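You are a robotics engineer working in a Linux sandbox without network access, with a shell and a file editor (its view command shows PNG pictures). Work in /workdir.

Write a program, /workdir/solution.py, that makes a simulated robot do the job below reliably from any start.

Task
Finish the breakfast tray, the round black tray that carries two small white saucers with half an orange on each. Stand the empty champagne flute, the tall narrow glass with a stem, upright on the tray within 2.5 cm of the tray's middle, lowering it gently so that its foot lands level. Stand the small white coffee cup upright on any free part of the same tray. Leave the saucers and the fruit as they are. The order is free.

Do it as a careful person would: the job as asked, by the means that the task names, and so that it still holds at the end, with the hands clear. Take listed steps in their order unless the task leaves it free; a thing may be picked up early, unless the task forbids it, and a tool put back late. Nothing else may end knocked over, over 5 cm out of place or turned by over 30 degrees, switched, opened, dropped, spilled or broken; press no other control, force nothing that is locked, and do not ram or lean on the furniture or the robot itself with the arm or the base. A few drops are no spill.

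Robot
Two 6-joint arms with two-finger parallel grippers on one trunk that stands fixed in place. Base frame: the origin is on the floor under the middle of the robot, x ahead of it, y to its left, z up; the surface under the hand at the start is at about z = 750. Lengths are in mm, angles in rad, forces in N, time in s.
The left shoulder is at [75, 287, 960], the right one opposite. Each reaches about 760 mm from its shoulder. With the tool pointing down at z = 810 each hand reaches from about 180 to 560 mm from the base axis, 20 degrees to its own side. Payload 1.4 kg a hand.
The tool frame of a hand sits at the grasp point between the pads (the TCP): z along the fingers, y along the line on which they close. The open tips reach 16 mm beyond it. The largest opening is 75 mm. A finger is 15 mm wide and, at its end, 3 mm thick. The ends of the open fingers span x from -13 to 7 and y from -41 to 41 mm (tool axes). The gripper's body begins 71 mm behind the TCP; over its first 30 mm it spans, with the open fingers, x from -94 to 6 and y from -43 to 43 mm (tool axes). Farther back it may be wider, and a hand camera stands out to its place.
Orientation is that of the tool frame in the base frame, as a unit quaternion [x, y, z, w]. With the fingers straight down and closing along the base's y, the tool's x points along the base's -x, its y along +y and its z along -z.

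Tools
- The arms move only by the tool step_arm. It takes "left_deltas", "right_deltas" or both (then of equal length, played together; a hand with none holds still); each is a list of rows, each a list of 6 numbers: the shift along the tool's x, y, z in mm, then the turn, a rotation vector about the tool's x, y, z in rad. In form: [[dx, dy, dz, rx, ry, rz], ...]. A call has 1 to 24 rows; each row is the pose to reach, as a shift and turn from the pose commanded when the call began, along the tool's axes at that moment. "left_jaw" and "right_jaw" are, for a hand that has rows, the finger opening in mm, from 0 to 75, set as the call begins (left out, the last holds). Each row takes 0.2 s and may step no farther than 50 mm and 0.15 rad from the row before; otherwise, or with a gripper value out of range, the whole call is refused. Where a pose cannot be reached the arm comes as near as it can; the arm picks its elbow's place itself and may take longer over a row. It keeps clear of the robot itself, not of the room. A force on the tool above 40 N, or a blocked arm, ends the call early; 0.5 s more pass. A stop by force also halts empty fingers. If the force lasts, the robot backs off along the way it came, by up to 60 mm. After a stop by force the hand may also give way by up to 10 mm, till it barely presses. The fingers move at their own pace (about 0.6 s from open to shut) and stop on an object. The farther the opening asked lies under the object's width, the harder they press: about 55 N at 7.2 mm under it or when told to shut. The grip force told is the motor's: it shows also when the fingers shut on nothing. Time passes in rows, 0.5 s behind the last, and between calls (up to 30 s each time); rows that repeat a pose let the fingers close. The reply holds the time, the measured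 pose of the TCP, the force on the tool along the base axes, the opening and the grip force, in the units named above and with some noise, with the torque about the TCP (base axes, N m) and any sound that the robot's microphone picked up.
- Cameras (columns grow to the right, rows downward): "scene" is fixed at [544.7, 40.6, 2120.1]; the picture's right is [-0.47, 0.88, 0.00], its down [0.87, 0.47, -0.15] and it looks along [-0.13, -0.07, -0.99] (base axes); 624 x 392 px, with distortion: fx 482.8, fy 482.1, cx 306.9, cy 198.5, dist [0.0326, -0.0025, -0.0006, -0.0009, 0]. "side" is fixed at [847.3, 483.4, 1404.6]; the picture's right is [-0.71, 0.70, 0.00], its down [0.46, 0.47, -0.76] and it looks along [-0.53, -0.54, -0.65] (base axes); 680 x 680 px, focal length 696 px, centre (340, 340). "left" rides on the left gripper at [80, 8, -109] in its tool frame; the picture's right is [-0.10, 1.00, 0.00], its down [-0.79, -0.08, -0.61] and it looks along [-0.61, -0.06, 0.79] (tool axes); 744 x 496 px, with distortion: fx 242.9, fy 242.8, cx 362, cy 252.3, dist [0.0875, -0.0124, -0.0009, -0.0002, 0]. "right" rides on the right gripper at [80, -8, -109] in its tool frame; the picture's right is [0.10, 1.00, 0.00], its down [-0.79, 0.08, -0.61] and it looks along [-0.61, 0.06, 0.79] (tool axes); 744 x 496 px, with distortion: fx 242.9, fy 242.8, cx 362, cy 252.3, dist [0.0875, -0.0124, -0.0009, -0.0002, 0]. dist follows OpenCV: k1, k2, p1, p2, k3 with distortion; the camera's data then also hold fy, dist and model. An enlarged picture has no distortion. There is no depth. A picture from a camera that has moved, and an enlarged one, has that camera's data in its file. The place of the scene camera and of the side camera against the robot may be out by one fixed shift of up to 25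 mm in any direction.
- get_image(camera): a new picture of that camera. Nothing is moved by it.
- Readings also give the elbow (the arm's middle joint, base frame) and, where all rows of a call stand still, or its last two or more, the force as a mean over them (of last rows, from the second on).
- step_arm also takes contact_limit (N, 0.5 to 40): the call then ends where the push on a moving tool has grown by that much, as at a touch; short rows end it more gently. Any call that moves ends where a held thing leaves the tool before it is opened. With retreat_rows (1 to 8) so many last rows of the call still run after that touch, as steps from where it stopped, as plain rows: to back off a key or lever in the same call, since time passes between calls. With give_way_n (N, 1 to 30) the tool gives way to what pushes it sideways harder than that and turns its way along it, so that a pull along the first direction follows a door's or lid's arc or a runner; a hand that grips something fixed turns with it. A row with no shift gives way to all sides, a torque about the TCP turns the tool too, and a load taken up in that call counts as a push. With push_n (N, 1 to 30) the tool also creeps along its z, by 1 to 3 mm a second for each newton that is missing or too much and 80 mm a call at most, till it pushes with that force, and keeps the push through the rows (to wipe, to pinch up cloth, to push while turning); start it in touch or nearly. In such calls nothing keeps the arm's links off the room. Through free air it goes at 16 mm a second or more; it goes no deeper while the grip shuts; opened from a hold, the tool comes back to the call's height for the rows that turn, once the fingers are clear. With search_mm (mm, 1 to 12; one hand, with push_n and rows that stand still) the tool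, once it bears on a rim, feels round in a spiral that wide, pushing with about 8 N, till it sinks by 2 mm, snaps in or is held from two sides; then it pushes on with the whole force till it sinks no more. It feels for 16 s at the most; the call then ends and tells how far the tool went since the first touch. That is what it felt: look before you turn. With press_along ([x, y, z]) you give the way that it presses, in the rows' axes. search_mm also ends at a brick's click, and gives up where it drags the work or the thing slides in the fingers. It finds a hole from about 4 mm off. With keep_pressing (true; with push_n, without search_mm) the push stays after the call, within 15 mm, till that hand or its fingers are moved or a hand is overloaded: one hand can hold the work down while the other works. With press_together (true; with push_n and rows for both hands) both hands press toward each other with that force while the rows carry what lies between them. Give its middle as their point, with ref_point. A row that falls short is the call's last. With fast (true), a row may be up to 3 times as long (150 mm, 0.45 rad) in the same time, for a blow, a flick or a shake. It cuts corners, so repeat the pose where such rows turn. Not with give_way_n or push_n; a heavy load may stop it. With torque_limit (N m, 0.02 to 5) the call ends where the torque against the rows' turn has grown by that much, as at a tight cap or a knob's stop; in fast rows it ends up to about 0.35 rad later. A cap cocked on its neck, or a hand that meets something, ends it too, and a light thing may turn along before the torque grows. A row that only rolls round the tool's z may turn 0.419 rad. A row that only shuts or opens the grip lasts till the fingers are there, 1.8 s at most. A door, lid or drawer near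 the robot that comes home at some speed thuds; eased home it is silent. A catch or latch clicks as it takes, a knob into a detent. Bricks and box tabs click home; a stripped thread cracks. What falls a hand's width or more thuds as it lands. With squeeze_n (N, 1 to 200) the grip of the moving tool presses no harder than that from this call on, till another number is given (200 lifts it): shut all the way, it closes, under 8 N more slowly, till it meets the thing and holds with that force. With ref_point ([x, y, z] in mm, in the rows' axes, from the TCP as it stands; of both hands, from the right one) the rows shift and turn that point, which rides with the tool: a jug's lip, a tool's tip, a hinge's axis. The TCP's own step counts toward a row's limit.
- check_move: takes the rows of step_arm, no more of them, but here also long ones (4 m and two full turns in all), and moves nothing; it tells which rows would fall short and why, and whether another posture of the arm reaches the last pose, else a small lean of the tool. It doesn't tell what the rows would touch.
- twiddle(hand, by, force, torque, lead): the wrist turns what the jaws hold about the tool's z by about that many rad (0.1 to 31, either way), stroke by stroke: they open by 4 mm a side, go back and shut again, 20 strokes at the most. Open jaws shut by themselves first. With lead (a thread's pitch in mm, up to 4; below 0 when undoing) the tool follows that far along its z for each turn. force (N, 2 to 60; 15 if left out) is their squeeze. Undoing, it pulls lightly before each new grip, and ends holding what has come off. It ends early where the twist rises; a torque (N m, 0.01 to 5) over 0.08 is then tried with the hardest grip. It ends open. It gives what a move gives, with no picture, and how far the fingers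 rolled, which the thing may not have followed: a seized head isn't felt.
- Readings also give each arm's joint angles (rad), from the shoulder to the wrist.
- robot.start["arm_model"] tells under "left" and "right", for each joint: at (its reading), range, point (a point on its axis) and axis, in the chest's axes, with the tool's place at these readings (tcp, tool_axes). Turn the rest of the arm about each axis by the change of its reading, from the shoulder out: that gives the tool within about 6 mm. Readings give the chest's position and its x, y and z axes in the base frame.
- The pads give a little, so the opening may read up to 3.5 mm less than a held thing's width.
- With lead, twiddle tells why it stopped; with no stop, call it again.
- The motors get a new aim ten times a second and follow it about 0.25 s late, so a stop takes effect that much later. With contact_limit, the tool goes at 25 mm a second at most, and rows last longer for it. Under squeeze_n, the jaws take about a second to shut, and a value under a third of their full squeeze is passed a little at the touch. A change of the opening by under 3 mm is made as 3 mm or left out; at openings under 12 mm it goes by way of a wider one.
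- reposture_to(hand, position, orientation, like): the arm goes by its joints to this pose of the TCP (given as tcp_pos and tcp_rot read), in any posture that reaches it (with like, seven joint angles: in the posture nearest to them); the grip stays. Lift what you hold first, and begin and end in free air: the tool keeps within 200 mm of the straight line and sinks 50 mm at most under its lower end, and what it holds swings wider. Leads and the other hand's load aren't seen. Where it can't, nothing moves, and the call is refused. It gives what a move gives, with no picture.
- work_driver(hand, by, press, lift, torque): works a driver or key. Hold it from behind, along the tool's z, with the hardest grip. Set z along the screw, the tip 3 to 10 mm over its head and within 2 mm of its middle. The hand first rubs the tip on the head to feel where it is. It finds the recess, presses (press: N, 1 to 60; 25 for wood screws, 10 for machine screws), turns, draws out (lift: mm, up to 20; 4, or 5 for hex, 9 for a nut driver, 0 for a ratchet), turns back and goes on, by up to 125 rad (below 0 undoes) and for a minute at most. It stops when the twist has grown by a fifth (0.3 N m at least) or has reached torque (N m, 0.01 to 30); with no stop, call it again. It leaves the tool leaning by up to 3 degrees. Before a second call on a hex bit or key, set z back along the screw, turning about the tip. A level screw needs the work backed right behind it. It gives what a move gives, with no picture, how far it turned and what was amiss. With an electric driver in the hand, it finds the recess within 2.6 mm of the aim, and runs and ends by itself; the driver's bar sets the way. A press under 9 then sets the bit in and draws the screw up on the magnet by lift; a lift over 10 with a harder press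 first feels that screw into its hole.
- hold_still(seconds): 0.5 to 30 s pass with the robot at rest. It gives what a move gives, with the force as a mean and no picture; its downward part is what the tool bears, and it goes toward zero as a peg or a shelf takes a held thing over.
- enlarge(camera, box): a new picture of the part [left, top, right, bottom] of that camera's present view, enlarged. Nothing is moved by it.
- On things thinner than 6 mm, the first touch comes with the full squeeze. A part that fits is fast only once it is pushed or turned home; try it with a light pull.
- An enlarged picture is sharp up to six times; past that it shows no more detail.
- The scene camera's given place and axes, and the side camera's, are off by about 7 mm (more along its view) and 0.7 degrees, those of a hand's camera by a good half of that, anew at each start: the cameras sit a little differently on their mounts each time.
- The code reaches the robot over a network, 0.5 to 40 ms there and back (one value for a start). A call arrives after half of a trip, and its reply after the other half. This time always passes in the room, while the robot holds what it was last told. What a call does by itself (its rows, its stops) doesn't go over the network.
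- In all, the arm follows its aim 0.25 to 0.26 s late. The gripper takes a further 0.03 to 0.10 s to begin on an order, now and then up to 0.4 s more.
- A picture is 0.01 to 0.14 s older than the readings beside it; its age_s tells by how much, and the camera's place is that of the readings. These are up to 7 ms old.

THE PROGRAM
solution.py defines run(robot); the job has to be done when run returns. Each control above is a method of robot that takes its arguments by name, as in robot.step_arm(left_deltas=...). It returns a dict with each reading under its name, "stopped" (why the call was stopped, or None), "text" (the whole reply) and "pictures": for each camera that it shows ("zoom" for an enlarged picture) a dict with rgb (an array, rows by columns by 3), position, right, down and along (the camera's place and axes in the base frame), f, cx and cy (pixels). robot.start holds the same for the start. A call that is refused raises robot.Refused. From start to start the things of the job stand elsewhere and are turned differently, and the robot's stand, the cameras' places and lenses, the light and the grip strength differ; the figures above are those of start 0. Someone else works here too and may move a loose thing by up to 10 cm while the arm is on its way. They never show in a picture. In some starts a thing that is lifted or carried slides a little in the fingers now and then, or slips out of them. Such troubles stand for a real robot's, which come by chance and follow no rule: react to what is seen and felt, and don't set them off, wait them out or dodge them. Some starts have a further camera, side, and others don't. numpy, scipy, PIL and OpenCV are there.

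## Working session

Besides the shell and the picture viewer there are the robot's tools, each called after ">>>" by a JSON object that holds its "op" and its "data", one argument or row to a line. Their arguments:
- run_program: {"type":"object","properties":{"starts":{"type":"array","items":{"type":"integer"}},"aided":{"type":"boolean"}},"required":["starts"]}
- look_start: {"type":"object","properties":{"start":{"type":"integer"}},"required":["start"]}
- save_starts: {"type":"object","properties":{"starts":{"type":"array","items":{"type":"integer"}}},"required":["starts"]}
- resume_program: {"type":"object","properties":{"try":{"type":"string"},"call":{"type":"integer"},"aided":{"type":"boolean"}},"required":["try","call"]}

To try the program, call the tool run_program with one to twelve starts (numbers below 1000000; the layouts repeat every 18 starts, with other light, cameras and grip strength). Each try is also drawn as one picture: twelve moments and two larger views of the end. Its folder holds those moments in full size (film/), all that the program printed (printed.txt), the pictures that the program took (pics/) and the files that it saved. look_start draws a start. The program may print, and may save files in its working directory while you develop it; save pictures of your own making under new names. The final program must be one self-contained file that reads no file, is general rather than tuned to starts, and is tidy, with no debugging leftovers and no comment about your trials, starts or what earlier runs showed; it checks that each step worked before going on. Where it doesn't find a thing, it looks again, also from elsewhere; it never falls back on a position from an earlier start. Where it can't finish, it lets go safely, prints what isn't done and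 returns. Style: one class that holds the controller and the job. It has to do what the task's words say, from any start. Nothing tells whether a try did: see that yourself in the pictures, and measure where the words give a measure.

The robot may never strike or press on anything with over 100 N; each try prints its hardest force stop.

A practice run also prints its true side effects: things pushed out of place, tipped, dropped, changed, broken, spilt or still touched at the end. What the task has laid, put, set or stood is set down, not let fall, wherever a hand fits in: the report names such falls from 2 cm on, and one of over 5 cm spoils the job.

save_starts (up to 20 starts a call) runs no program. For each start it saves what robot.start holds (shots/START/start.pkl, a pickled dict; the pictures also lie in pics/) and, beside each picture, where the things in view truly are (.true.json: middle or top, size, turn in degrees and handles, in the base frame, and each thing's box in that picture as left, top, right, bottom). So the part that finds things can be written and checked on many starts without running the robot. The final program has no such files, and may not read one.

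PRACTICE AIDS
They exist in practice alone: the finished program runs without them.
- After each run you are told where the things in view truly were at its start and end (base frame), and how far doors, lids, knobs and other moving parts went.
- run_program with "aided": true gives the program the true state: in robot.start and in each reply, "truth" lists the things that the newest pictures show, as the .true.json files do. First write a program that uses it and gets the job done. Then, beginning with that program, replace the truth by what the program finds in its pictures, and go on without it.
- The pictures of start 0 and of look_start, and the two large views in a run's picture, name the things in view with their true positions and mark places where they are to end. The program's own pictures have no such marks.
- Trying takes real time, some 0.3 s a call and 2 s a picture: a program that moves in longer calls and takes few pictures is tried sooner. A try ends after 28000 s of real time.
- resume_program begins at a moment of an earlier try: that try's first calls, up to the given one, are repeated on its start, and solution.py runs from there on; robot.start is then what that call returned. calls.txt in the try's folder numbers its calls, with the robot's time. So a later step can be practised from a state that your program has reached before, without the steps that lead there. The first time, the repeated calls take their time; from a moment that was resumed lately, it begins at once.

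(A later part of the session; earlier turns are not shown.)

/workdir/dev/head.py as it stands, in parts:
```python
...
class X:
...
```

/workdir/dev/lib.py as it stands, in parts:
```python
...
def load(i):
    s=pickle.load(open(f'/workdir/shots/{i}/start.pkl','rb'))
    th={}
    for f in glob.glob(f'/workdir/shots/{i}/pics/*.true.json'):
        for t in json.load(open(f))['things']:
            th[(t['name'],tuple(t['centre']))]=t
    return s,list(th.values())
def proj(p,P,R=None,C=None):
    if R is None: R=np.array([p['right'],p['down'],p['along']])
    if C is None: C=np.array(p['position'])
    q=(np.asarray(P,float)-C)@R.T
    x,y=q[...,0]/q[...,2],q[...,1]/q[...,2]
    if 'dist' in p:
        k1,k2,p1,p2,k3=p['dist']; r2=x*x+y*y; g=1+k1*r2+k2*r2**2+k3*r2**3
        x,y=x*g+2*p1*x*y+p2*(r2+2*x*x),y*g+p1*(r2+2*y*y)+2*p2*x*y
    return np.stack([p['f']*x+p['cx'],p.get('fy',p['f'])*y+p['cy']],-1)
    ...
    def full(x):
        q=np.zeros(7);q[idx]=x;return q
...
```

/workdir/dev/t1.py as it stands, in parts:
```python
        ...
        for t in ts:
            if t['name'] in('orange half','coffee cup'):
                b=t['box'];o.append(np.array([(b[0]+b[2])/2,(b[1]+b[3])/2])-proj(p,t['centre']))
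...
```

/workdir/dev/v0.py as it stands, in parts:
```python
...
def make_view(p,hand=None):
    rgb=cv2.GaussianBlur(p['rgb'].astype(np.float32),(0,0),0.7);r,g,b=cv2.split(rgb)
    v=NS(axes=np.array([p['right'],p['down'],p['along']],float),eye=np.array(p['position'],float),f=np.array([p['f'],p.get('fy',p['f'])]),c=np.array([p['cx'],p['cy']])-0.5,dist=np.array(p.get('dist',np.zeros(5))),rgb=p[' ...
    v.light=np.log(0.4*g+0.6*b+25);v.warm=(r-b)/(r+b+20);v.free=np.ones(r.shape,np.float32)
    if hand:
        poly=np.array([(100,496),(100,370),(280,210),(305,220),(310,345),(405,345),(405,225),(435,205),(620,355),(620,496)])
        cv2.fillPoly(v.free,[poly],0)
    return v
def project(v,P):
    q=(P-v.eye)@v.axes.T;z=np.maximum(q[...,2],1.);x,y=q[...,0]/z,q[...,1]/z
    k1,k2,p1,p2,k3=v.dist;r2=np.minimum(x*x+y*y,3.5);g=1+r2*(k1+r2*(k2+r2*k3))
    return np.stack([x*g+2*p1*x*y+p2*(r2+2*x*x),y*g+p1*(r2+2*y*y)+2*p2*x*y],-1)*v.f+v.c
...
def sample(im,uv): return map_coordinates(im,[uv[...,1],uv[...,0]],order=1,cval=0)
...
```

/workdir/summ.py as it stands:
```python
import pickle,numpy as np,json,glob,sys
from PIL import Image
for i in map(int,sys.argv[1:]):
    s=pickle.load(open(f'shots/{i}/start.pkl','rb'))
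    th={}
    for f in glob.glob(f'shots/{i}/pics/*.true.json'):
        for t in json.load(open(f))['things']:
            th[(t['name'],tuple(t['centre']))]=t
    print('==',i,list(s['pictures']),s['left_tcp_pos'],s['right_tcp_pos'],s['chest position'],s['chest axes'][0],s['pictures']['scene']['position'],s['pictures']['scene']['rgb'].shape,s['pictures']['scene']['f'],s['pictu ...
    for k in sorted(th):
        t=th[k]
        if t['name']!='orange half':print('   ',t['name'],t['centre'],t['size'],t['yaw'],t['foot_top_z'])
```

>>> {"op": "save_starts", "data": {
  "starts": [20,21,22,23,24,25,26,27,28,29,30,31,32,33,34,35,36,37,38,39]
}}

```text
shots/20: start.pkl, pics/000_scene.true.json, pics/000_right.true.json, pics/000_left.true.json, pics/000_side.true.json
shots/21: start.pkl, pics/000_scene.true.json, pics/000_right.true.json, pics/000_left.true.json, pics/000_side.true.json
shots/22: start.pkl, pics/000_scene.true.json, pics/000_right.true.json, pics/000_left.true.json, pics/000_side.true.json
shots/23: start.pkl, pics/000_scene.true.json, pics/000_right.true.json, pics/000_left.true.json, pics/000_side.true.json
shots/24: start.pkl, pics/000_scene.true.json, pics/000_right.true.json, pics/000_left.true.json, pics/000_side.true.json
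shots/25: start.pkl, pics/000_scene.true.json, pics/000_right.true.json, pics/000_left.true.json, pics/000_side.true.json
shots/26: start.pkl, pics/000_scene.true.json, pics/000_right.true.json, pics/000_left.true.json, pics/000_side.true.json
shots/27: start.pkl, pics/000_scene.true.json, pics/000_right.true.json, pics/000_left.true.json, pics/000_side.true.json
shots/28: start.pkl, pics/000_scene.true.json, pics/000_right.true.json, pics/000_left.true.json, pics/000_side.true.json
shots/29: start.pkl, pics/000_scene.true.json, pics/000_right.true.json, pics/000_left.true.json, pics/000_side.true.json
shots/30: start.pkl, pics/000_scene.true.json, pics/000_right.true.json, pics/000_left.true.json, pics/000_side.true.json
shots/31: start.pkl, pics/000_scene.true.json, pics/000_right.true.json, pics/000_left.true.json, pics/000_side.true.json
shots/32: start.pkl, pics/000_scene.true.json, pics/000_right.true.json, pics/000_left.true.json, pics/000_side.true.json
shots/33: start.pkl, pics/000_scene.true.json, pics/000_right.true.json, pics/000_left.true.json, pics/000_side.true.json
shots/34: start.pkl, pics/000_scene.true.json, pics/000_right.true.json, pics/000_left.true.json, pics/000_side.true.json
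shots/35: start.pkl, pics/000_scene.true.json, pics/000_right.true.json, pics/000_left.true.json, pics/000_side.true.json
shots/36: start.pkl, pics/000_scene.true.json, pics/000_right.true.json, pics/000_left.true.json, pics/000_side.true.json
shots/37: start.pkl, pics/000_scene.true.json, pics/000_right.true.json, pics/000_left.true.json, pics/000_side.true.json
shots/38: start.pkl, pics/000_scene.true.json, pics/000_right.true.json, pics/000_left.true.json, pics/000_side.true.json
shots/39: start.pkl, pics/000_scene.true.json, pics/000_right.true.json, pics/000_left.true.json, pics/000_side.true.json
```

```bash
cd /workdir/dev; cat > t5.py <<'E'
from v0 import *
# rectify onto the tool plane x=0 : columns y, rows z
ys=np.arange(-80,80.01,.25);zs=np.arange(35,-60,-.25);Y,Z=np.meshgrid(ys,zs)
ims={'left':[],'right':[]};info=set()
for i in range(40):
    s=pickle.load(open(f'../shots/{i}/start.pkl','rb'))
    for h in ims:
        p=s['pictures'][h];v=make_view(p);tcp=np.array(s[h+'_tcp_pos']);Rt=Rot.from_quat(s[h+'_tcp_rot']).as_matrix()
        info.add((h,p['f'],p['cx'],tuple(((v.eye-tcp)@Rt).round()),'side' in s['pictures']))
        im=sample(np.log(cv2.GaussianBlur(v.rgb.astype(np.float32).mean(2),(0,0),.7)+25),project(v,tcp+np.stack([0*Y,Y,Z],-1)@Rt.T));ims[h].append(im)
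print(len(info),{i[-1] for i in info},{i[1:3] for i in info})
out=[]
for h in ims:
    I=np.array(ims[h]);S=np.zeros((len(I),2))
    g=lambda im:np.dstack([np.tanh(cv2.Sobel(im,cv2.CV_32F,*d)*3) for d in((1,0),(0,1))])
    for it in range(4):
        M=np.mean([cv2.warpAffine(im,np.float32([[1,0,-s[0]],[0,1,-s[1]]]),im.shape[::-1],borderMode=cv2.BORDER_REPLICATE) for im,s in zip(I,S)],0)
        T=g(M)[50:220,90:550]
        S=np.array([np.array(cv2.minMaxLoc(cv2.matchTemplate(g(im)[:270,40:600],T,cv2.TM_CCORR))[3])-50 for im in I],float);S-=S.mean(0)
    print(h,S.std(0)/4,abs(S).max(0)/4)
    for z in (15,12,9,6,3,0,-4,-8,-12,-16,-20,-25,-30):
        d=np.gradient(M[int((35-z)*4)]);a,b=d[:320],d[320:]
        print(z,ys[a.argmin()],ys[a.argmax()],ys[320+b.argmin()],ys[320+b.argmax()])
    print('tip',[zs[np.gradient(M[:150,int((y+80)*4)]).argmin()] for y in(-41,-40,-39,-38,38,39,40,41)])
    out.append(cv2.normalize(M,None,0,255,cv2.NORM_MINMAX))
cv2.imwrite('../pics/m0.png',np.hstack(out))
E
python3 t5.py; cd ..; python3 summ.py $(seq 20 39) | grep == | cut -d']' -f2,3,6,7 | cut -c1-110
```

```text
18 {True} {(242.9, 362.0)}
left [3.04 6.2 ] [ 7.78 12.08]
15 -45.5 -37.5 37.75 46.25
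12 -46.0 -36.25 37.75 46.75
9 -46.75 -35.0 36.5 48.0
6 -47.25 -34.5 36.5 48.5
3 -47.75 -33.75 35.5 49.0
0 -48.25 -33.25 36.75 49.5
-4 -49.25 -32.75 36.5 50.25
-8 -50.75 -31.75 36.0 51.5
-12 -52.75 -31.0 35.25 53.25
-16 -54.25 -30.25 33.0 55.0
-20 -56.0 -29.5 34.0 56.75
-25 -58.0 -28.5 31.75 58.75
-30 -60.25 -27.5 30.75 60.75
tip [np.float64(24.5), np.float64(21.5), np.float64(19.75), np.float64(17.75), np.float64(26.0), np.float64(23.75), np.float64(25.0), np.float64(25.75)]
right [2.39 5.23] [ 4.99 11.25]
15 -46.75 -39.0 20.0 46.0
12 -43.5 -38.25 20.0 46.5
9 -44.0 -37.75 19.75 46.75
6 -44.25 -37.25 19.75 47.75
3 -45.0 -36.75 35.5 48.0
0 -49.75 -36.25 19.75 48.5
-4 -46.5 -35.5 19.5 49.25
-8 -47.25 -31.5 33.0 50.75
-12 -48.5 -31.5 32.75 52.25
-16 -50.5 -31.75 32.0 54.25
-20 -52.25 -33.0 30.25 55.75
-25 -59.25 -32.75 29.25 57.75
-30 -56.75 -32.25 28.5 60.0
tip [np.float64(21.5), np.float64(21.75), np.float64(15.25), np.float64(10.75), np.float64(10.75), np.float64(14.0), np.float64(15.5), np.float64(18.75)]
 [264.0, 71.7, 1012.1] [248.8, -477.7, 984.8] [ 616.6 -192.7 1840.1] (392, 624, 3) 524.2 242.9 (496, 744, 3)
 [250.1, 109.9, 1027.9] [248.3, -477.5, 987.5] [ 603.4 -261.7 1827.1] (392, 624, 3) 524.2 242.9 (496, 744, 3)
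 [295.1, 155.8, 987.7] [259.5, -466.0, 986.4] [ 251.3 -109.3 1885.5] (392, 624, 3) 355.9 242.9 (496, 744, 3)
 [314.3, 109.5, 988.7] [248.3, -478.5, 986.7] [ 407.1 -179.9 1849.1] (392, 624, 3) 524.2 242.9 (496, 744, 3)
 [266.2, 62.7, 988.3] [320.3, -229.7, 1020.0] [ 545.5  134.7 1774.4] (392, 624, 3) 359.9 242.9 (496, 744, 3)
 [267.0, 61.4, 1015.4] [245.8, -482.4, 1022.8] [ 462.7  -35.1 1867.6] (392, 624, 3) 338.4 242.9 (496, 744, 3)
 [269.0, 51.7, 988.2] [228.4, -497.3, 986.4] [ 567.2  -55.  1834.5] (392, 624, 3) 396.6 242.9 (496, 744, 3)
 [263.9, 73.8, 1024.4] [256.6, -471.7, 985.3] [ 584.1  -17.1 2202.3] (392, 624, 3) 524.2 242.9 (496, 744, 3)
 [309.8, 120.6, 988.3] [306.1, -132.4, 988.5] [ 513.1 -253.7 2107.4] (392, 624, 3) 524.2 242.9 (496, 744, 3)
 [315.1, 112.5, 987.6] [330.1, -215.4, 988.1] [ 621.7  -18.9 2135.6] (392, 624, 3) 500.3 242.9 (496, 744, 3)
 [289.5, 164.2, 987.3] [266.6, -460.9, 986.6] [ 712.9  -12.8 1840.6] (392, 624, 3) 420.2 242.9 (496, 744, 3)
 [252.5, 107.8, 1029.8] [287.4, -169.5, 1028.8] [ 682.4  -28.1 1717.4] (392, 624, 3) 524.2 242.9 (496, 744, 3)
 [265.1, 68.8, 988.2] [226.5, -493.7, 1030.1] [ 696.9 -269.3 1823.1] (392, 624, 3) 524.2 242.9 (496, 744, 3)
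 [313.4, 113.2, 988.5] [249.3, -476.0, 987.1] [ 645.8  -46.6 1819.7] (392, 624, 3) 397.3 242.9 (496, 744, 3)
 [271.4, 40.9, 988.6] [224.4, -499.6, 1013.4] [ 658. -183. 1832.] (392, 624, 3) 524.2 242.9 (496, 744, 3)
 [266.0, 65.3, 988.2] [222.3, -505.0, 986.9] [ 321.  -255.8 1873.6] (392, 624, 3) 524.2 242.9 (496, 744, 3)
 [263.8, 65.4, 1024.9] [323.4, -225.1, 1015.2] [ 435.5    6.7 1783.1] (392, 624, 3) 354.0 242.9 (496, 744, 3)
 [314.8, 110.2, 988.5] [264.7, -456.0, 1019.0] [ 536.9 -132.3 1854.8] (392, 624, 3) 524.2 242.9 (496, 744, 3)
 [261.6, 74.8, 988.3] [293.1, -164.4, 1030.8] [ 599.  -181.  2114.5] (392, 624, 3) 524.2 242.9 (496, 744, 3)
 [308.8, 126.0, 988.8] [249.3, -478.3, 990.2] [ 529.1  -45.5 1861.1] (392, 624, 3) 344.4 242.9 (496, 744, 3)[ WARN:0@4.787] global loadsave.cpp:1063 imwrite_ Unsupported depth image for selected encoder is fallbacked to CV_8U.
```

View /workdir/pics/m0.png

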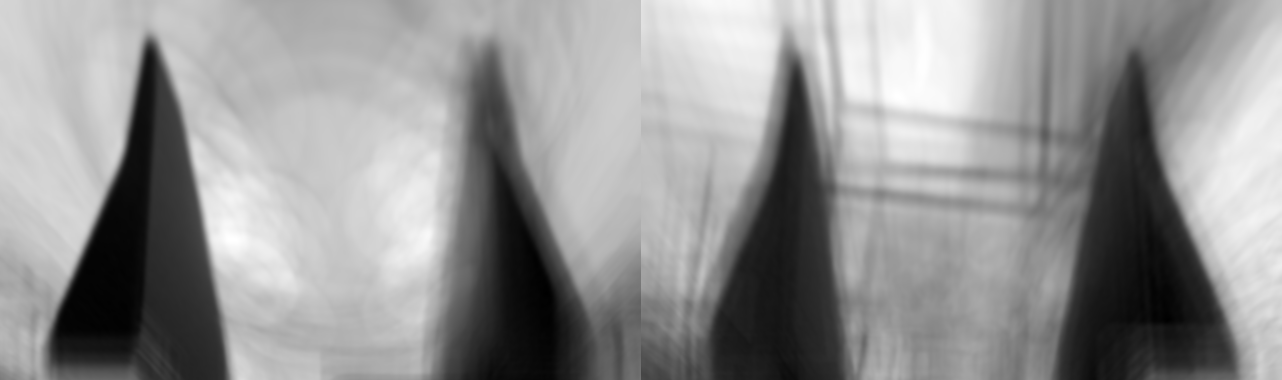

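```bash
cd /workdir/dev; cat > a_vision.py <<'E'
"""Finish the breakfast tray: stand the champagne flute in its middle and the coffee cup beside it.

All the things are round, so they are found by fitting circles of known size to the pictures.
The fixed camera surveys the table. A hand's readings are some degrees off, so each hand learns
its true pose from how its own camera sees the tray. One hand carries; the other watches the
carried thing, so that it can be levelled before it is set down.

Lengths are in mm and angles in rad. A pose is a position and a matrix whose columns are the axes.
"""
from types import SimpleNamespace

import cv2
import numpy as np
from scipy.spatial.transform import Rotation

DEG = np.pi / 180
UP = np.array([0.0, 0.0, 1.0])

TABLE_Z = 750.0
TRAY = SimpleNamespace(radius=175.0, bottom_radius=166.0, rim=22.5, floor=4.0)
SAUCER = SimpleNamespace(radius=57.7, rim=13.7, fruit_radius=36.0, fruit_top=40.0)

# rings: radius, height and width of the bright bands by which a thing is seen.
FLUTE = SimpleNamespace(
    name="champagne flute", radius=31.0, height=205.0,
    rings=((29.8, 1.5, 2.6), (23.6, 203.7, 2.6)),
    grip_height=148.0, grip_width=50.0, squeeze=25.0,
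    pitches=np.array([25, 30, 20, 15]) * DEG)
CUP = SimpleNamespace(
    name="coffee cup", radius=33.0, height=58.0,
    rings=((31.4, 58.0, 3.0),),
    grip_height=43.0, grip_width=65.0, squeeze=30.0,
    pitches=np.array([55, 62, 48, 69, 76, 42, 83]) * DEG)
HANDLE = SimpleNamespace(reach=57.5, top=51.0)

# Outline of the open finger on the tool's +y side, as its own camera sees it (tool frame).
FINGER_INNER = np.array([[-5.3, 37.5, 15.0], [-22.5, 37.5, -7.7], [-37.4, 37.5, -34.0]])
FINGER_OUTER = np.array([[6.0, 39.8, 14.0], [6.0, 45.0, -12.0], [6.0, 59.0, -44.0]])


# ---------------------------------------------------------------- geometry

def turn(vector):
    """Rotation matrix (or matrices) of a rotation vector."""
    return Rotation.from_rotvec(vector).as_matrix()


def turn_vector(matrix):
    return Rotation.from_matrix(matrix).as_rotvec()


def heading(yaw):
    """Level unit vector(s) at this yaw."""
    return np.stack([np.cos(yaw), np.sin(yaw), np.zeros_like(yaw)], -1)


def bearing(vector):
    return np.arctan2(vector[..., 1], vector[..., 0])


def level_distance(a, b):
    return np.linalg.norm((a - b)[..., :2], axis=-1)


def circle(count):
    return heading(np.arange(count) * 2 * np.pi / count)


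def disc_grid(centre, radius, step):
    """Points of a level grid within radius of centre."""
    ticks = np.arange(-(radius // step), radius // step + 1) * step
    x, y = np.meshgrid(ticks, ticks)
    inside = np.hypot(x, y) <= radius
    return centre + np.stack([x[inside], y[inside], 0 * x[inside]], -1)


# ---------------------------------------------------------------- pictures

def make_view(picture):
    """A picture with its camera, and the two channels in which edges are looked for."""
    red, green, blue = cv2.split(cv2.GaussianBlur(np.float32(picture["rgb"]), (0, 0), 0.7))
    return SimpleNamespace(
        eye=np.array(picture["position"], float),
        axes=np.array([picture["right"], picture["down"], picture["along"]], float),
        focal=np.array([picture["f"], picture.get("fy", picture["f"])]),
        centre=np.array([picture["cx"], picture["cy"]]) - 0.5,
        dist=np.array(picture.get("dist", np.zeros(5)), float),
        light=np.log(0.4 * green + 0.6 * blue + 25) / 0.3,
        cool=(blue - red) / (red + blue + 20) / 0.15,
        free=np.ones(red.shape, np.float32))


def altered(record, **changes):
    return SimpleNamespace(**{**vars(record), **changes})


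def displaced(view, error, pivot):
    """The view with its camera shifted by error[:3] and turned about pivot by error[3:6]."""
    rotation = turn(error[3:6])
    return altered(view, axes=view.axes @ rotation.T,
                   eye=pivot + rotation @ (view.eye - pivot) + error[:3])


def project(view, points):
    local = (points - view.eye) @ view.axes.T
    depth = np.maximum(local[..., 2], 1.0)
    x, y = local[..., 0] / depth, local[..., 1] / depth
    k1, k2, p1, p2, k3 = view.dist
    r2 = np.minimum(x * x + y * y, 3.5)
    gain = 1 + r2 * (k1 + r2 * (k2 + r2 * k3)) + 2 * np.clip(p1 * y + p2 * x, -0.1, 0.1)
    return np.stack([x * gain + p2 * r2, y * gain + p1 * r2], -1) * view.focal + view.centre


def sample(image, pixels):
    """Interpolated values of the image at any array of pixels; 0 outside it."""
    flat = np.clip(pixels.reshape(-1, 2), -1e4, 1e4)
    table = np.zeros((len(flat) // 1024 + 1, 1024, 2), np.float32)
    table.reshape(-1, 2)[:len(flat)] = flat
    values = cv2.remap(image, table, None, cv2.INTER_LINEAR)
    return values.ravel()[:len(flat)].reshape(pixels.shape[:-1])


def normals(tangents, outward):
    """Unit normals of a curve in a picture, on the side that outward points to."""
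    normal = tangents[..., ::-1] * [1, -1]
    normal /= np.linalg.norm(normal, axis=-1, keepdims=True) + 1e-9
    return normal * np.sign((normal * outward).sum(-1, keepdims=True))


def outline(view, centres, radius, count, tilt=np.eye(3)):
    """Pixels and outward normals of the circle(s) about these centres."""
    pixels = project(view, centres[..., None, :] + radius * circle(count) @ tilt.T)
    tangents = np.roll(pixels, -1, -2) - np.roll(pixels, 1, -2)
    return pixels, normals(tangents, pixels - pixels.mean(-2, keepdims=True))


def pixels_per_mm(view, point):
    return view.focal[0] / max((point - view.eye) @ view.axes[2], 30.0)


def seen_mean(view, pixels, values):
    """Mean of the clipped values over the visible part of each outline; small parts count less."""
    seen = sample(view.free, pixels) > 0.99
    return (np.clip(values, -0.3, 1) * seen).sum(-1) / np.maximum(seen.sum(-1), 0.5 * seen.shape[-1])


def best_places(score, places, count=1, apart=40.0):
    """The best-scoring places that lie apart from each other, as (place, score) pairs."""
    scores = np.concatenate([score(places[k:k + 4000]) for k in range(0, len(places), 4000)])
    found = []
    for _ in range(count):
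        best = np.argmax(scores)
        found.append((places[best], scores[best]))
        scores[level_distance(places, places[best]) < apart] = -1
    return found


# ---------------------------------------------------------------- fitting models to edges

def edge(view, channel, pixels, normal, use=True):
    """A curve across which the channel is expected to fall along the normal."""
    return SimpleNamespace(view=view, image=getattr(view, channel), pixels=pixels,
                           normal=normal, use=use)


def measure_edge(curve, reach):
    """For each point: offset of the best edge along its normal, its strength, and if it is seen."""
    offsets = np.arange(-reach - 1, reach + 1.1, 0.25)
    line = curve.pixels[:, None] + curve.normal[:, None] * offsets[:, None]
    values = sample(curve.image, line)
    fall, offsets = values[:, :-8] - values[:, 8:], offsets[4:-4]
    best = np.argmax(np.tanh(fall / 2) * np.exp(-0.3 * (offsets / reach) ** 2), 1)
    seen = (sample(curve.view.free, line).min(1) > 0.99) & curve.use
    return offsets[best], np.clip(2 * fall[np.arange(len(best)), best] - 0.1, 0, 1) * seen, seen


def fit_edges(model, mean, cov, reaches, start=None):
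    """Robustly fit model(x), a list of edges, to the pictures under a Gaussian prior on x.

    Gives x, its covariance, the number of edge points in view and the share of them that fit.
    """
    root = np.linalg.cholesky(cov)
    x = np.array(mean if start is None else start, float)
    for reach in reaches:
        curves = model(x)
        offset, strength, seen = map(np.concatenate, zip(*[measure_edge(c, reach) for c in curves]))
        pixels = np.concatenate([c.pixels for c in curves])
        normal = np.concatenate([c.normal for c in curves])
        nudged = [np.concatenate([c.pixels for c in model(x + 1e-3 * step)]) for step in root.T]
        slope = 1e3 * ((np.array(nudged) - pixels) * normal).sum(-1).T * seen[:, None]
        change = np.zeros(len(x))
        for scale in np.geomspace(max(reach / 2, 1.2), 1.2, 6):
            weight = strength / (1 + ((offset - slope @ change) / scale) ** 2) ** 2
            information = slope.T @ (slope * weight[:, None]) + np.eye(len(x))
            change = np.linalg.solve(
                information, slope.T @ (weight * offset) - np.linalg.solve(root, x - mean))
        x = x + root @ change
    return SimpleNamespace(x=x, cov=root @ np.linalg.inv(information) @ root.T,
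                           seen=seen.sum(), support=weight.sum() / max(seen.sum(), 1))


def spread(*deviations):
    """Covariance of independent values with these standard deviations."""
    return np.diag(np.square(deviations, dtype=float))


# ---------------------------------------------------------------- the tray

def tray_score(view, centres):
    """How much each place looks like the middle of a black disc on wood."""
    inner = project(view, centres[:, None] + (TRAY.radius - 14) * circle(48) + TRAY.rim * UP)
    outer = project(view, centres[:, None] + (TRAY.radius + 14) * circle(48) + TRAY.rim / 2 * UP)
    return seen_mean(view, outer, (sample(view.cool, inner) - sample(view.cool, outer)) / 1.5)


def saucer_score(view, centres):
    """How much each place looks like a white saucer with an orange on it."""
    dark, white, fruit = (project(view, centres[:, None] + radius * circle(32) + height * UP)
                          for radius, height in ((SAUCER.radius + 5, SAUCER.rim),
                                                 (SAUCER.radius - 5, SAUCER.rim), (20, 32)))
    return seen_mean(view, dark, np.minimum(sample(view.light, white) - sample(view.light, dark),
                                            sample(view.cool, white) - sample(view.cool, fruit)) / 2)


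def tray_edges(view, tray):
    pixels, normal = outline(view, tray.centre + TRAY.rim * UP, TRAY.radius, 90)
    bottom, _ = outline(view, tray.centre, TRAY.bottom_radius, 90)
    edges = [edge(view, "cool", pixels, normal, use=((bottom - pixels) * normal).sum(1) < 0)]
    for saucer in tray.saucers:
        pixels, normal = outline(view, saucer + SAUCER.rim * UP, SAUCER.radius, 40)
        edges.append(edge(view, "light", pixels + 0.4 * normal, normal))
    return edges


def find_tray(view, near, radius, height_doubt=0.01):
    """The tray and its saucers, or None. Its apparent size also tells how far it lies from the
    camera: rise is how much higher than the table it seems, within about height_doubt."""
    (centre, score), = best_places(lambda p: tray_score(view, p), disc_grid(near, radius, 6))
    saucers = best_places(lambda p: saucer_score(view, p), disc_grid(centre, 140, 2), 2, 100)
    places = np.array([centre] + [place for place, likeness in saucers if likeness > 0.35])
    if score < 0.4 or len(places) < 2:
        return None

    def tray_at(x, rise):
        shifted = places + np.c_[x.reshape(-1, 2), np.full(len(places), rise)]
        return SimpleNamespace(centre=shifted[0], saucers=shifted[1:])

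    doubts = [height_doubt] + [10] * 2 * len(places)
    reach = max(3, 12 * pixels_per_mm(view, centre))
    fit = fit_edges(lambda x: tray_edges(view, tray_at(x[1:], x[0])), np.zeros(len(doubts)),
                    spread(*doubts), np.geomspace(reach, 2, 5))
    return altered(tray_at(fit.x[1:], 0), rise=fit.x[0]) if fit.support > 0.5 else None


def rough_turn(view, tray, pivot):
    """The turn of a hand's camera about pivot that best lays the tray's colours on the picture."""
    patches = [(tray.centre + 160 * circle(40) + 20 * UP, view.cool - 0.5 * view.light),
               (tray.centre + 195 * circle(40) + 10 * UP, -view.cool)]
    for saucer in tray.saucers:
        patches += [(saucer + 47 * circle(14) + 14 * UP, 0.5 * view.cool + 0.25 * view.light),
                    (saucer + 20 * circle(8) + 32 * UP, -0.5 * view.cool)]
    ticks = np.arange(-10.5, 10.6, 1.5) * DEG
    turns = np.stack(np.meshgrid(ticks, ticks, ticks), -1).reshape(-1, 3)
    score = -3 * (turns ** 2).sum(1)
    for points, image in patches:
        pixels = project(view, (points - pivot) @ turn(turns) + pivot)
        seen = sample(view.free, pixels)
        score += ((sample(image, pixels) * seen).sum(1) + image.mean()) / (seen.sum(1) + 1)
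    return turns[np.argmax(score)]


# ---------------------------------------------------------------- flute, cup and fingers

def ring_score(view, kind, ring, bases):
    """How much one of a thing's bright rings shows, for each of these places of its base."""
    radius, height, width = ring
    centres = bases + height * UP
    pixels, normal = outline(view, centres, radius, 36)
    gap = max(2.0, 1.2 * width * pixels_per_mm(view, centres.mean(0))) * normal
    band = sample(view.light, pixels)
    outside = band - sample(view.light, pixels + gap)
    inside = band - sample(view.light, pixels - gap)
    if kind is CUP:
        inside += np.clip(sample(view.cool, pixels - gap) - sample(view.cool, pixels + gap), -1, 0.6)
    return seen_mean(view, pixels + gap, 1.5 * np.minimum(outside, inside))


def thing_score(view, kind, bases):
    """How much each place looks like the base of this thing, standing upright."""
    scores = np.array([ring_score(view, kind, ring, bases) for ring in kind.rings])
    return (scores.mean(0) + scores.min(0)) / 2


def ring_edges(view, rings, base, tilt=np.eye(3)):
    edges = []
    for radius, height, width in rings:
        centre = base + height * tilt[:, 2]
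        pixels, normal = outline(view, centre, radius, 60, tilt)
        half = np.hypot(1.2, width / 2 * pixels_per_mm(view, centre)) * normal
        edges += [edge(view, "light", pixels + half, normal),
                  edge(view, "light", pixels - half, -normal)]
    return edges


def handle_scores(view, base):
    """How much a pale bar shows beside the cup, for each of 120 directions."""
    out = circle(120)[:, None]
    bar = base + HANDLE.top * UP + out * np.linspace(38, 50, 5)[:, None]
    pale = view.light + view.cool
    left, middle, right = (sample(pale, project(view, bar + side * np.cross(UP, out)))
                           for side in (7, 0, -7))
    return seen_mean(view, project(view, bar), (middle - np.maximum(left, right)) / 3)


def find_thing(view, kind, near, radius):
    """The upright thing within radius of near, with its base and (a cup's) handle, or None."""
    (base, score), = best_places(lambda p: thing_score(view, kind, p), disc_grid(near, radius, 1.5))
    fit = fit_edges(lambda x: ring_edges(view, kind.rings, base + [*x[:2], 0], turn([*x[2:], 0])),
                    np.zeros(4), spread(3, 3, 0.7 * DEG, 0.7 * DEG), (4, 3, 2))
    base = base + [*fit.x[:2], 0]
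    return SimpleNamespace(kind=kind, base=base, score=score, support=fit.support,
                           handle=np.argmax(handle_scores(view, base)) * 3 * DEG)


def finger_edges(view):
    """The open fingers' outlines in a view whose camera is given in the tool frame."""
    edges = []
    for side in (1, -1):
        for corners, inward in ((FINGER_INNER, side), (FINGER_OUTER, -side)):
            for first, last in zip(corners, corners[1:]):
                pixels = project(view, np.linspace(first, last, 12) * [1, side, 1])
                edges.append(edge(view, "light", pixels,
                                  normals(np.gradient(pixels, axis=0), [inward, 0])))
    return edges


def find_mount(view):
    """How far a hand's camera sits from its given place, from where it sees its own fingers."""
    def edges(shift):
        return finger_edges(altered(view, eye=view.eye + shift))

    fits = [fit_edges(edges, np.zeros(3), spread(3, 3, 3), (6, 4, 2, 2), start=shift)
            for shift in np.vstack([np.zeros(3), 4 * np.eye(3), -4 * np.eye(3)])]
    return max(fits, key=lambda fit: fit.support)
E
cat > t6.py <<'E'
import a_vision as A,pickle,time,sys
from a_vision import *
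from lib import load
np.set_printoptions(precision=2,suppress=True,linewidth=170)
V=[]
for i in range(40):
    s,_=load(i)
    for h in('left','right'):
        v=make_view(s['pictures'][h]);tcp=np.array(s[h+'_tcp_pos']);Rt=Rotation.from_quat(s[h+'_tcp_rot']).as_matrix()
        V.append(altered(v,eye=(v.eye-tcp)@Rt,axes=v.axes@Rt))
for it in range(4):
    I0,O0=A.FINGER_INNER.copy(),A.FINGER_OUTER.copy();X=[];S=[];M=[]
    for v in V:
        A.FINGER_INNER,A.FINGER_OUTER=I0,O0
        f=find_mount(v);S.append(f.support);M.append(f.x)
        def m(x):
            A.FINGER_INNER=I0+np.outer(x[3:6],[1,0,0]);A.FINGER_OUTER=O0+np.outer(x[6:9],[0,1,0]);return finger_edges(altered(v,eye=v.eye+x[:3]))
        X.append(fit_edges(m,np.zeros(9),spread(*[2.3]*3,*[5]*3,*[2]*3),(3,2),start=np.r_[f.x,np.zeros(6)]).x)
    x=np.median(X,0);m(x);print(x,np.percentile(S,[0,10,50]),np.mean(M[::2],0),np.mean(M[1::2],0),np.std(M,0),np.sqrt(np.diag(f.cov)))
print(A.FINGER_INNER.round(1).tolist(),A.FINGER_OUTER.round(1).tolist())
for i in range(40):
    s,th=load(i);T={t['name']:t for t in th};v=make_view(s['pictures']['scene']);t0=time.time()
    tr=find_tray(v,np.array([500,0,750.]),450,20)
    if tr is None: print(i,'no tray');continue
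    v.eye[2]-=tr.rise;off=tr.centre-T['round tray']['centre'];o=[i,off[:2].round(),round(tr.rise),len(tr.saucers)]
    for k in(FLUTE,CUP):
        t=T[k.name];true=np.array(t['centre'])+off
        if k is CUP:true-=12.5*heading(t['yaw']*DEG)
        c=best_places(lambda p:thing_score(v,k,p),disc_grid(np.array([480,0,750.]),480,2.5),3)
        f=find_thing(v,k,c[0][0],10)
        o+=['|',np.array([x[1] for x in c]),[int(level_distance(x[0],true)<12) for x in c],(f.base-true)[:2].round(),round(f.support,2)]
    print(*o,round((f.handle/DEG-t['yaw']+180)%360-180))
print(time.time()-t0)
E
python3 t6.py
```

```text
[-0.65 -0.47  1.12  1.    0.2  -1.61  0.15 -0.26 -0.7 ] [0.43 0.69 0.82] [-0.33 -0.48  0.59] [-0.51 -0.08  1.91] [3.51 2.25 3.8 ] [0.16 0.07 0.46]
[-0.76 -0.48  0.98  0.16  0.02 -0.16 -0.09 -0.15 -0.23] [0.36 0.74 0.86] [-0.54 -0.5   0.21] [-0.58 -0.09  1.75] [3.43 2.27 3.86] [0.15 0.07 0.44]
[-0.76 -0.49  1.04  0.38  0.03 -0.19 -0.08 -0.04 -0.11] [0.36 0.75 0.86] [-0.64 -0.5   0.08] [-0.64 -0.09  1.73] [3.41 2.26 3.97] [0.15 0.07 0.44]
[-0.78 -0.49  0.9   0.01 -0.06  0.05 -0.03 -0.02 -0.1 ] [0.36 0.74 0.87] [-0.7  -0.51  0.02] [-0.69 -0.07  1.68] [3.4  2.26 3.95] [0.15 0.07 0.43]
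[[-3.8, 37.5, 15.0], [-22.3, 37.5, -7.7], [-39.3, 37.5, -34.0]] [[6.0, 39.8, 14.0], [6.0, 44.5, -12.0], [6.0, 57.9, -44.0]]
0 no tray
1 [ 8. 15.] -16 2 | [0.23 0.05 0.05] [1, 0, 0] [ -1. -11.] 0.81 | [0.77 0.35 0.24] [0, 0, 0] [ -3. -12.] 0.74 2
2 [-22.  24.] -31 2 | [0.12 0.08 0.07] [0, 0, 0] [ -2. -15.] 0.65 | [0.67 0.47 0.32] [0, 0, 0] [ -2. -15.] 0.57 -51
3 [3. 4.] -32 2 | [0.12 0.11 0.11] [0, 0, 0] [ -6. -13.] 0.59 | [0.9  0.49 0.37] [0, 0, 0] [-10. -15.] 0.72 -1
4 [ 13. -19.] -2 2 | [0.35 0.05 0.03] [1, 0, 0] [2. 0.] 0.76 | [0.73 0.37 0.33] [1, 0, 0] [ 1. -3.] 0.75 0
5 [23. 19.] -26 2 | [0.37 0.08 0.06] [1, 0, 0] [  1. -12.] 0.75 | [0.69 0.5  0.38] [0, 0, 0] [ -5. -14.] 0.56 4
6 [13. -2.] -19 2 | [0.24 0.07 0.05] [1, 0, 0] [ -1. -12.] 0.7 | [0.81 0.39 0.33] [0, 0, 0] [ -6. -11.] 0.59 2
7 [ 6. 24.] -20 2 | [0.32 0.04 0.02] [0, 0, 0] [ -0. -13.] 0.74 | [0.76 0.35 0.32] [1, 0, 0] [ -3. -10.] 0.69 -2
8 [28. -3.] -22 2 | [0.28 0.07 0.06] [0, 0, 0] [  4. -15.] 0.67 | [0.73 0.42 0.37] [0, 0, 0] [ -3. -16.] 0.65 -1
9 [-21.  -8.] -15 1 | [0.43 0.14 0.02] [1, 0, 0] [-1.  1.] 0.83 | [0.9  0.27 0.26] [1, 0, 0] [-2.  0.] 0.81 0
10 [13. -6.] -44 2 | [0.37 0.11 0.05] [1, 0, 0] [  1. -11.] 0.76 | [0.71 0.31 0.27] [0, 0, 0] [274.  47.] 0.5 -35
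11 [-0. 31.] -45 2 | [0.2  0.1  0.09] [0, 0, 0] [  5. -13.] 0.76 | [0.91 0.43 0.4 ] [0, 0, 0] [ -1. -13.] 0.78 1
12 [ -3. -17.] -19 2 | [0.52 0.08 0.08] [1, 0, 0] [-3. -1.] 0.8 | [0.94 0.43 0.41] [1, 0, 0] [-5. -0.] 0.79 -1
13 [-26.  10.] -37 2 | [0.28 0.09 0.08] [0, 0, 0] [  5. -13.] 0.68 | [0.92 0.46 0.41] [0, 0, 0] [ -1. -12.] 0.61 -1
14 [-6. 10.] -23 2 | [0.39 0.16 0.1 ] [1, 0, 0] [ -1. -10.] 0.7 | [0.61 0.37 0.36] [1, 0, 0] [-4. -9.] 0.62 0
15 [ 13. -15.] -27 2 | [0.24 0.07 0.03] [1, 0, 0] [ -1. -13.] 0.73 | [0.68 0.38 0.37] [0, 0, 0] [ -8. -14.] 0.57 4
16 [19. 12.] -25 2 | [0.47 0.07 0.07] [0, 0, 0] [ -5. -13.] 0.76 | [0.7  0.47 0.41] [1, 0, 0] [-7. -8.] 0.64 -2
17 [-8. 28.] -23 2 | [0.65 0.12 0.08] [1, 0, 0] [  4. -11.] 0.8 | [0.87 0.49 0.42] [0, 0, 0] [ -3. -12.] 0.72 3
18 [-13.  16.] -51 2 | [0.48 0.12 0.06] [0, 0, 0] [  1. -14.] 0.71 | [0.46 0.39 0.33] [0, 0, 0] [455.  18.] 0.56 21
19 [-14.  -1.] -33 2 | [0.11 0.07 0.07] [1, 0, 0] [ -1. -12.] 0.69 | [0.63 0.37 0.27] [0, 0, 0] [ -3. -12.] 0.53 2
20 [4. 5.] -37 2 | [0.2  0.11 0.07] [0, 0, 0] [  5. -13.] 0.63 | [0.79 0.43 0.42] [0, 0, 0] [ -3. -14.] 0.51 0
21 [11. 17.] -24 2 | [0.29 0.16 0.03] [1, 0, 0] [  1. -11.] 0.73 | [0.8  0.45 0.36] [1, 0, 0] [ -2. -11.] 0.72 2
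22 [15. -7.] -35 2 | [0.15 0.06 0.06] [0, 0, 0] [-10. -13.] 0.59 | [0.82 0.38 0.34] [0, 0, 0] [-13.  -7.] 0.84 0
23 [1. 4.] -42 2 | [0.23 0.09 0.03] [0, 0, 0] [ -3. -12.] 0.68 | [0.57 0.43 0.38] [0, 0, 0] [ -7. -14.] 0.62 1
24 [-2. 10.] -21 2 | [0.24 0.09 0.06] [0, 0, 0] [  1. -18.] 0.68 | [0.82 0.41 0.28] [0, 0, 0] [ -2. -19.] 0.77 -1
25 [-8.  9.] -33 2 | [0.09 0.07 0.06] [0, 0, 0] [-100.  222.] 0.23 | [0.92 0.39 0.32] [0, 0, 0] [ -4. -16.] 0.63 -2
26 [-30.   1.] -31 2 | [0.18 0.11 0.06] [0, 0, 0] [  5. -16.] 0.59 | [0.67 0.33 0.3 ] [0, 0, 0] [ -1. -18.] 0.69 -4
27 [-3. 13.] -40 2 | [0.25 0.12 0.09] [0, 0, 0] [  4. -13.] 0.67 | [0.95 0.45 0.4 ] [1, 0, 0] [  0. -10.] 0.71 0
28 [13. -5.] -25 2 | [0.23 0.07 0.03] [0, 0, 0] [ -0. -13.] 0.63 | [0.72 0.47 0.32] [0, 0, 0] [ -5. -13.] 0.69 1
29 [-14. -13.] -36 2 | [0.34 0.05 0.04] [0, 0, 0] [ 11. -12.] 0.76 | [0.63 0.41 0.29] [0, 0, 0] [  5. -13.] 0.57 37
30 [14. 19.] -21 2 | [0.23 0.07 0.06] [0, 0, 0] [  3. -13.] 0.71 | [0.98 0.53 0.25] [0, 0, 0] [ -2. -14.] 0.83 -1
31 [-28.  11.] -24 2 | [0.3  0.16 0.05] [1, 0, 0] [-2. -1.] 0.82 | [0.96 0.36 0.33] [1, 0, 0] [-4.  1.] 0.71 -1
32 [-8. 24.] -10 2 | [0.33 0.12 0.03] [1, 0, 0] [ -2. -11.] 0.7 | [0.86 0.45 0.34] [1, 0, 0] [-6. -9.] 0.53 -3
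33 [2. 9.] -42 2 | [0.09 0.06 0.06] [0, 0, 0] [  4. -13.] 0.65 | [0.94 0.52 0.26] [0, 0, 0] [ -1. -18.] 0.67 4
34 [11. 19.] -28 2 | [0.22 0.04 0.04] [0, 0, 0] [  4. -15.] 0.72 | [0.59 0.36 0.32] [0, 0, 0] [  0. -15.] 0.51 1
35 [-2.  0.] -33 2 | [0.19 0.15 0.03] [0, 0, 0] [  5. -14.] 0.8 | [0.7  0.34 0.34] [0, 0, 0] [  1. -16.] 0.76 0
36 [13. 15.] -34 2 | [0.23 0.08 0.08] [0, 0, 0] [ -3. -15.] 0.67 | [0.74 0.52 0.37] [0, 0, 0] [ -9. -17.] 0.67 0
37 [23. 18.] -21 2 | [0.3  0.03 0.02] [0, 0, 0] [ -2. -13.] 0.72 | [0.89 0.53 0.36] [0, 0, 0] [ -4. -13.] 0.69 2
38 [-4. 20.] -33 2 | [0.17 0.09 0.03] [1, 0, 0] [-1. -9.] 0.63 | [0.75 0.48 0.26] [0, 0, 0] [ -5. -12.] 0.67 -72
39 [-1. 17.] -18 2 | [0.1  0.08 0.06] [0, 0, 0] [ -2. -17.] 0.53 | [0.8  0.5  0.29] [0, 0, 0] [ -7. -19.] 0.67 2
1.8418996334075928
```

```bash
cd /workdir/dev; cat > dbg.py <<'E'
import cv2,numpy as np
def overlay(rgb,edges,size=600,margin=20,box=None):
    P=np.concatenate([e.pixels[np.broadcast_to(e.use,len(e.pixels))] for e in edges]);h,w=rgb.shape[:2]
    if box is None:
        lo=np.clip(P.min(0)-margin,0,[w-20,h-20]);hi=np.clip(P.max(0)+margin,20,[w,h]);c=(lo+hi)/2;r=(hi-lo).max()/2
    else: c=np.array(box[:2]);r=box[2]
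    k=size/2/r;M=np.array([[k,0,size/2-k*c[0]],[0,k,size/2-k*c[1]]])
    im=cv2.warpAffine(np.ascontiguousarray(rgb[...,::-1]),M,(size,size),flags=cv2.INTER_CUBIC)
    for u in P*k+M[:,2]:
        if abs(u).max()<3000:cv2.circle(im,(int(round(u[0])),int(round(u[1]))),1 if size>=500 else 0,(0,255,0),-1)
    return im
def sheet(ims,cols,path='/workdir/pics/m0.png'):
    ims=ims+[ims[0]*0]*(-len(ims)%cols);cv2.imwrite(path,np.vstack([np.hstack(ims[k:k+cols]) for k in range(0,len(ims),cols)]))
E
cat > t7.py <<'E'
from a_vision import *
from lib import load
from dbg import *
o=[]
for i in (5,12,13):
    s,th=load(i);v=make_view(s['pictures']['scene']);tr=find_tray(v,np.array([500,0,750.]),450,20);v.eye[2]-=tr.rise
    print(tr.saucers-tr.centre);o.append(overlay(s['pictures']['scene']['rgb'],tray_edges(v,tr)))
sheet(o,3)
E
python3 t7.py
```

```text
[[ 8.05943726e-01  1.01220639e+02  0.00000000e+00]
 [ 1.65510153e-02 -1.13377247e+02  0.00000000e+00]]
[[  -0.95051073 -105.20777104    0.        ]
 [   1.21359237  105.79419611    0.        ]]
[[   5.1158106   101.92922918    0.        ]
 [   3.92787618 -113.34129263    0.        ]]
```

View /workdir/pics/m0.png

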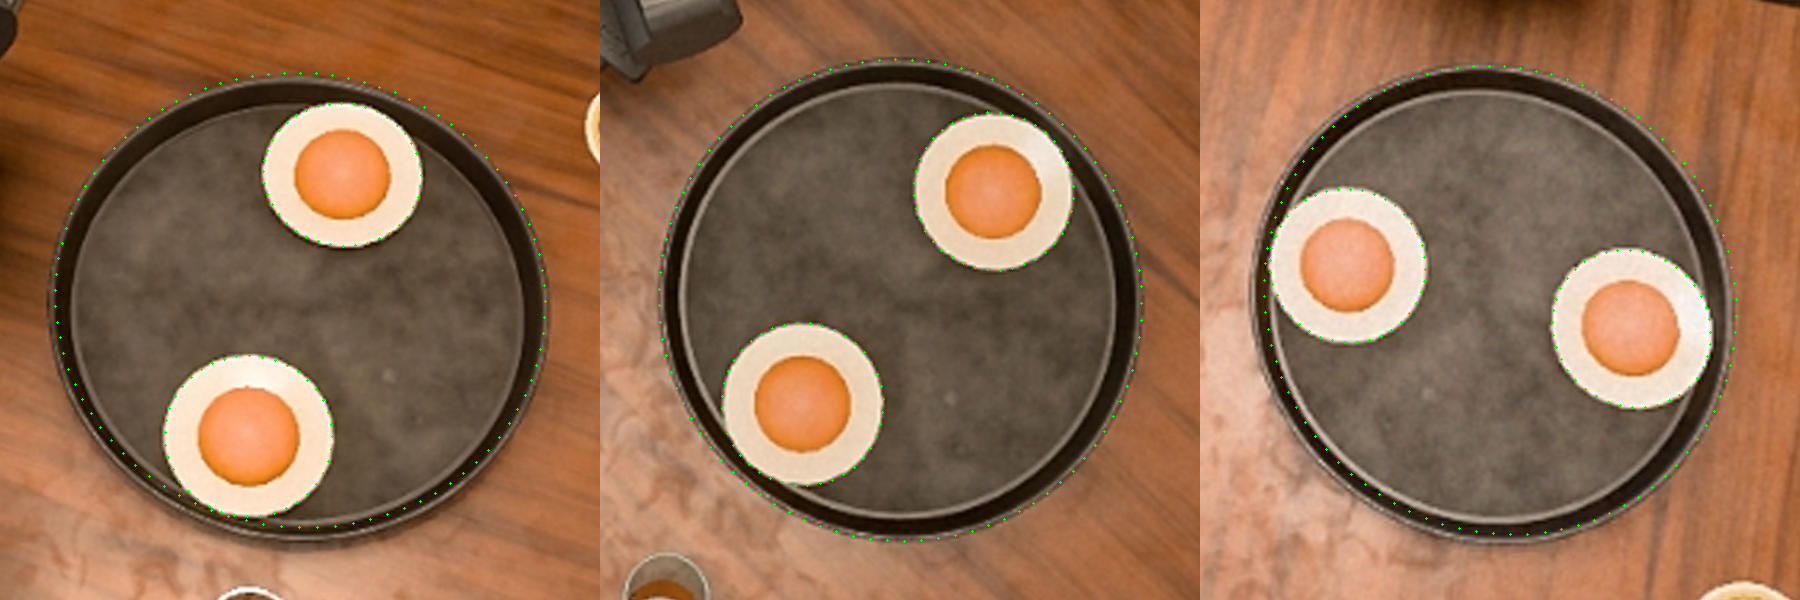

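```bash
cd /workdir/dev; python3 - <<'E'
s=open('a_vision.py').read()
s=s.replace("cool=(blue - red) / (red + blue + 20) / 0.15,","cool=(blue - red) / 25,")
s=s.replace("[[-5.3, 37.5, 15.0], [-22.5, 37.5, -7.7], [-37.4, 37.5, -34.0]]","[[-3.8, 37.5, 15.0], [-22.3, 37.5, -7.7], [-39.3, 37.5, -34.0]]").replace("[6.0, 45.0, -12.0], [6.0, 59.0, -44.0]","[6.0, 44.5, -12.0], [6.0, 57.9, -44.0]")
open('a_vision.py','w').write(s)
s=open('t6.py').read()
s=s[:s.index('V=[]')]+s[s.index("for i in range(40):\n    s,th"):]
s=s.replace("[int(level_distance(x[0],true)<12) for x in c]","''.join(str(int(level_distance(x[0],true)<12)) for x in c)").replace("np.array([x[1] for x in c])","*[int(x[1]*100) for x in c[:2]]").replace("(f.base-true)[:2].round()","round(level_distance(f.base,true))").replace("off[:2].round(),","")
open('t6.py','w').write(s)
E
python3 t6.py | paste - -
```

```text
0 -15 2 | 37 5 100 1 0.74 | 88 26 100 3 0.58 0	1 5 2 | 26 4 100 2 0.82 | 88 35 100 1 0.87 2
2 4 2 | 18 11 100 5 0.66 | 64 42 100 0 0.61 -51	3 1 2 | 19 10 100 1 0.63 | 78 40 100 2 0.72 2
4 1 2 | 40 5 100 3 0.76 | 63 40 100 3 0.76 0	5 -3 2 | 54 6 100 2 0.85 | 77 45 100 3 0.79 4
6 6 2 | 44 4 100 4 0.74 | 67 36 100 3 0.73 2	7 -5 2 | 35 2 100 2 0.77 | 73 34 100 4 0.74 1
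8 4 2 | 31 7 100 4 0.79 | 72 36 100 1 0.86 -1	9 -12 1 | 60 14 100 1 0.83 | 93 25 100 1 0.82 0
10 -17 2 | 57 11 100 4 0.82 | 33 33 100 6 0.48 1	11 -21 2 | 24 9 100 1 0.8 | 72 35 100 2 0.85 1
12 -17 2 | 48 7 100 3 0.81 | 95 37 100 5 0.81 -1	13 -10 2 | 31 10 100 2 0.77 | 93 35 100 3 0.67 -1
14 -1 2 | 37 17 100 3 0.75 | 74 35 100 4 0.78 0	15 2 2 | 43 6 100 1 0.86 | 95 39 100 2 0.81 4
16 2 2 | 79 6 100 6 0.82 | 52 40 100 7 0.79 -2	17 0 2 | 66 15 100 3 0.83 | 78 43 100 2 0.86 0
18 -14 2 | 54 8 100 1 0.72 | 40 27 010 451 0.56 -147	19 -8 2 | 16 6 100 2 0.79 | 70 37 100 1 0.66 2
20 -7 2 | 23 9 100 1 0.7 | 90 37 100 1 0.65 -3	21 -2 2 | 36 14 100 2 0.77 | 61 42 100 1 0.84 2
22 -1 2 | 29 4 100 1 0.66 | 68 27 100 1 0.9 0	23 -13 2 | 29 3 100 2 0.8 | 78 39 100 1 0.75 1
24 -10 2 | 27 8 100 1 0.69 | 88 37 100 1 0.81 -1	25 -4 2 | 9 8 010 271 0.23 | 86 29 100 1 0.62 -2
26 2 2 | 27 10 100 3 0.63 | 59 27 100 1 0.83 -4	27 -1 2 | 41 10 100 1 0.76 | 88 37 100 2 0.77 0
28 9 2 | 31 7 100 2 0.71 | 75 35 100 3 0.74 1	29 -10 2 | 46 4 100 1 0.79 | 52 39 100 3 0.57 34
30 5 2 | 31 5 100 0 0.78 | 98 41 100 1 0.91 2	31 -22 2 | 31 17 100 3 0.81 | 95 34 100 4 0.72 -1
32 14 2 | 38 10 100 4 0.77 | 95 31 100 6 0.67 -3	33 -12 2 | 20 9 100 3 0.7 | 91 46 100 5 0.75 4
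34 -2 2 | 24 3 100 3 0.82 | 53 30 100 4 0.62 1	35 -15 2 | 24 16 100 3 0.84 | 74 30 100 3 0.86 0
36 -4 2 | 34 7 100 1 0.7 | 76 40 100 2 0.74 0	37 5 2 | 39 4 100 4 0.79 | 94 32 100 4 0.88 2
38 -4 2 | 23 10 100 5 0.64 | 70 42 100 4 0.68 -72	39 15 2 | 21 7 100 1 0.63 | 52 43 100 3 0.7 2
1.8612563610076904	
```

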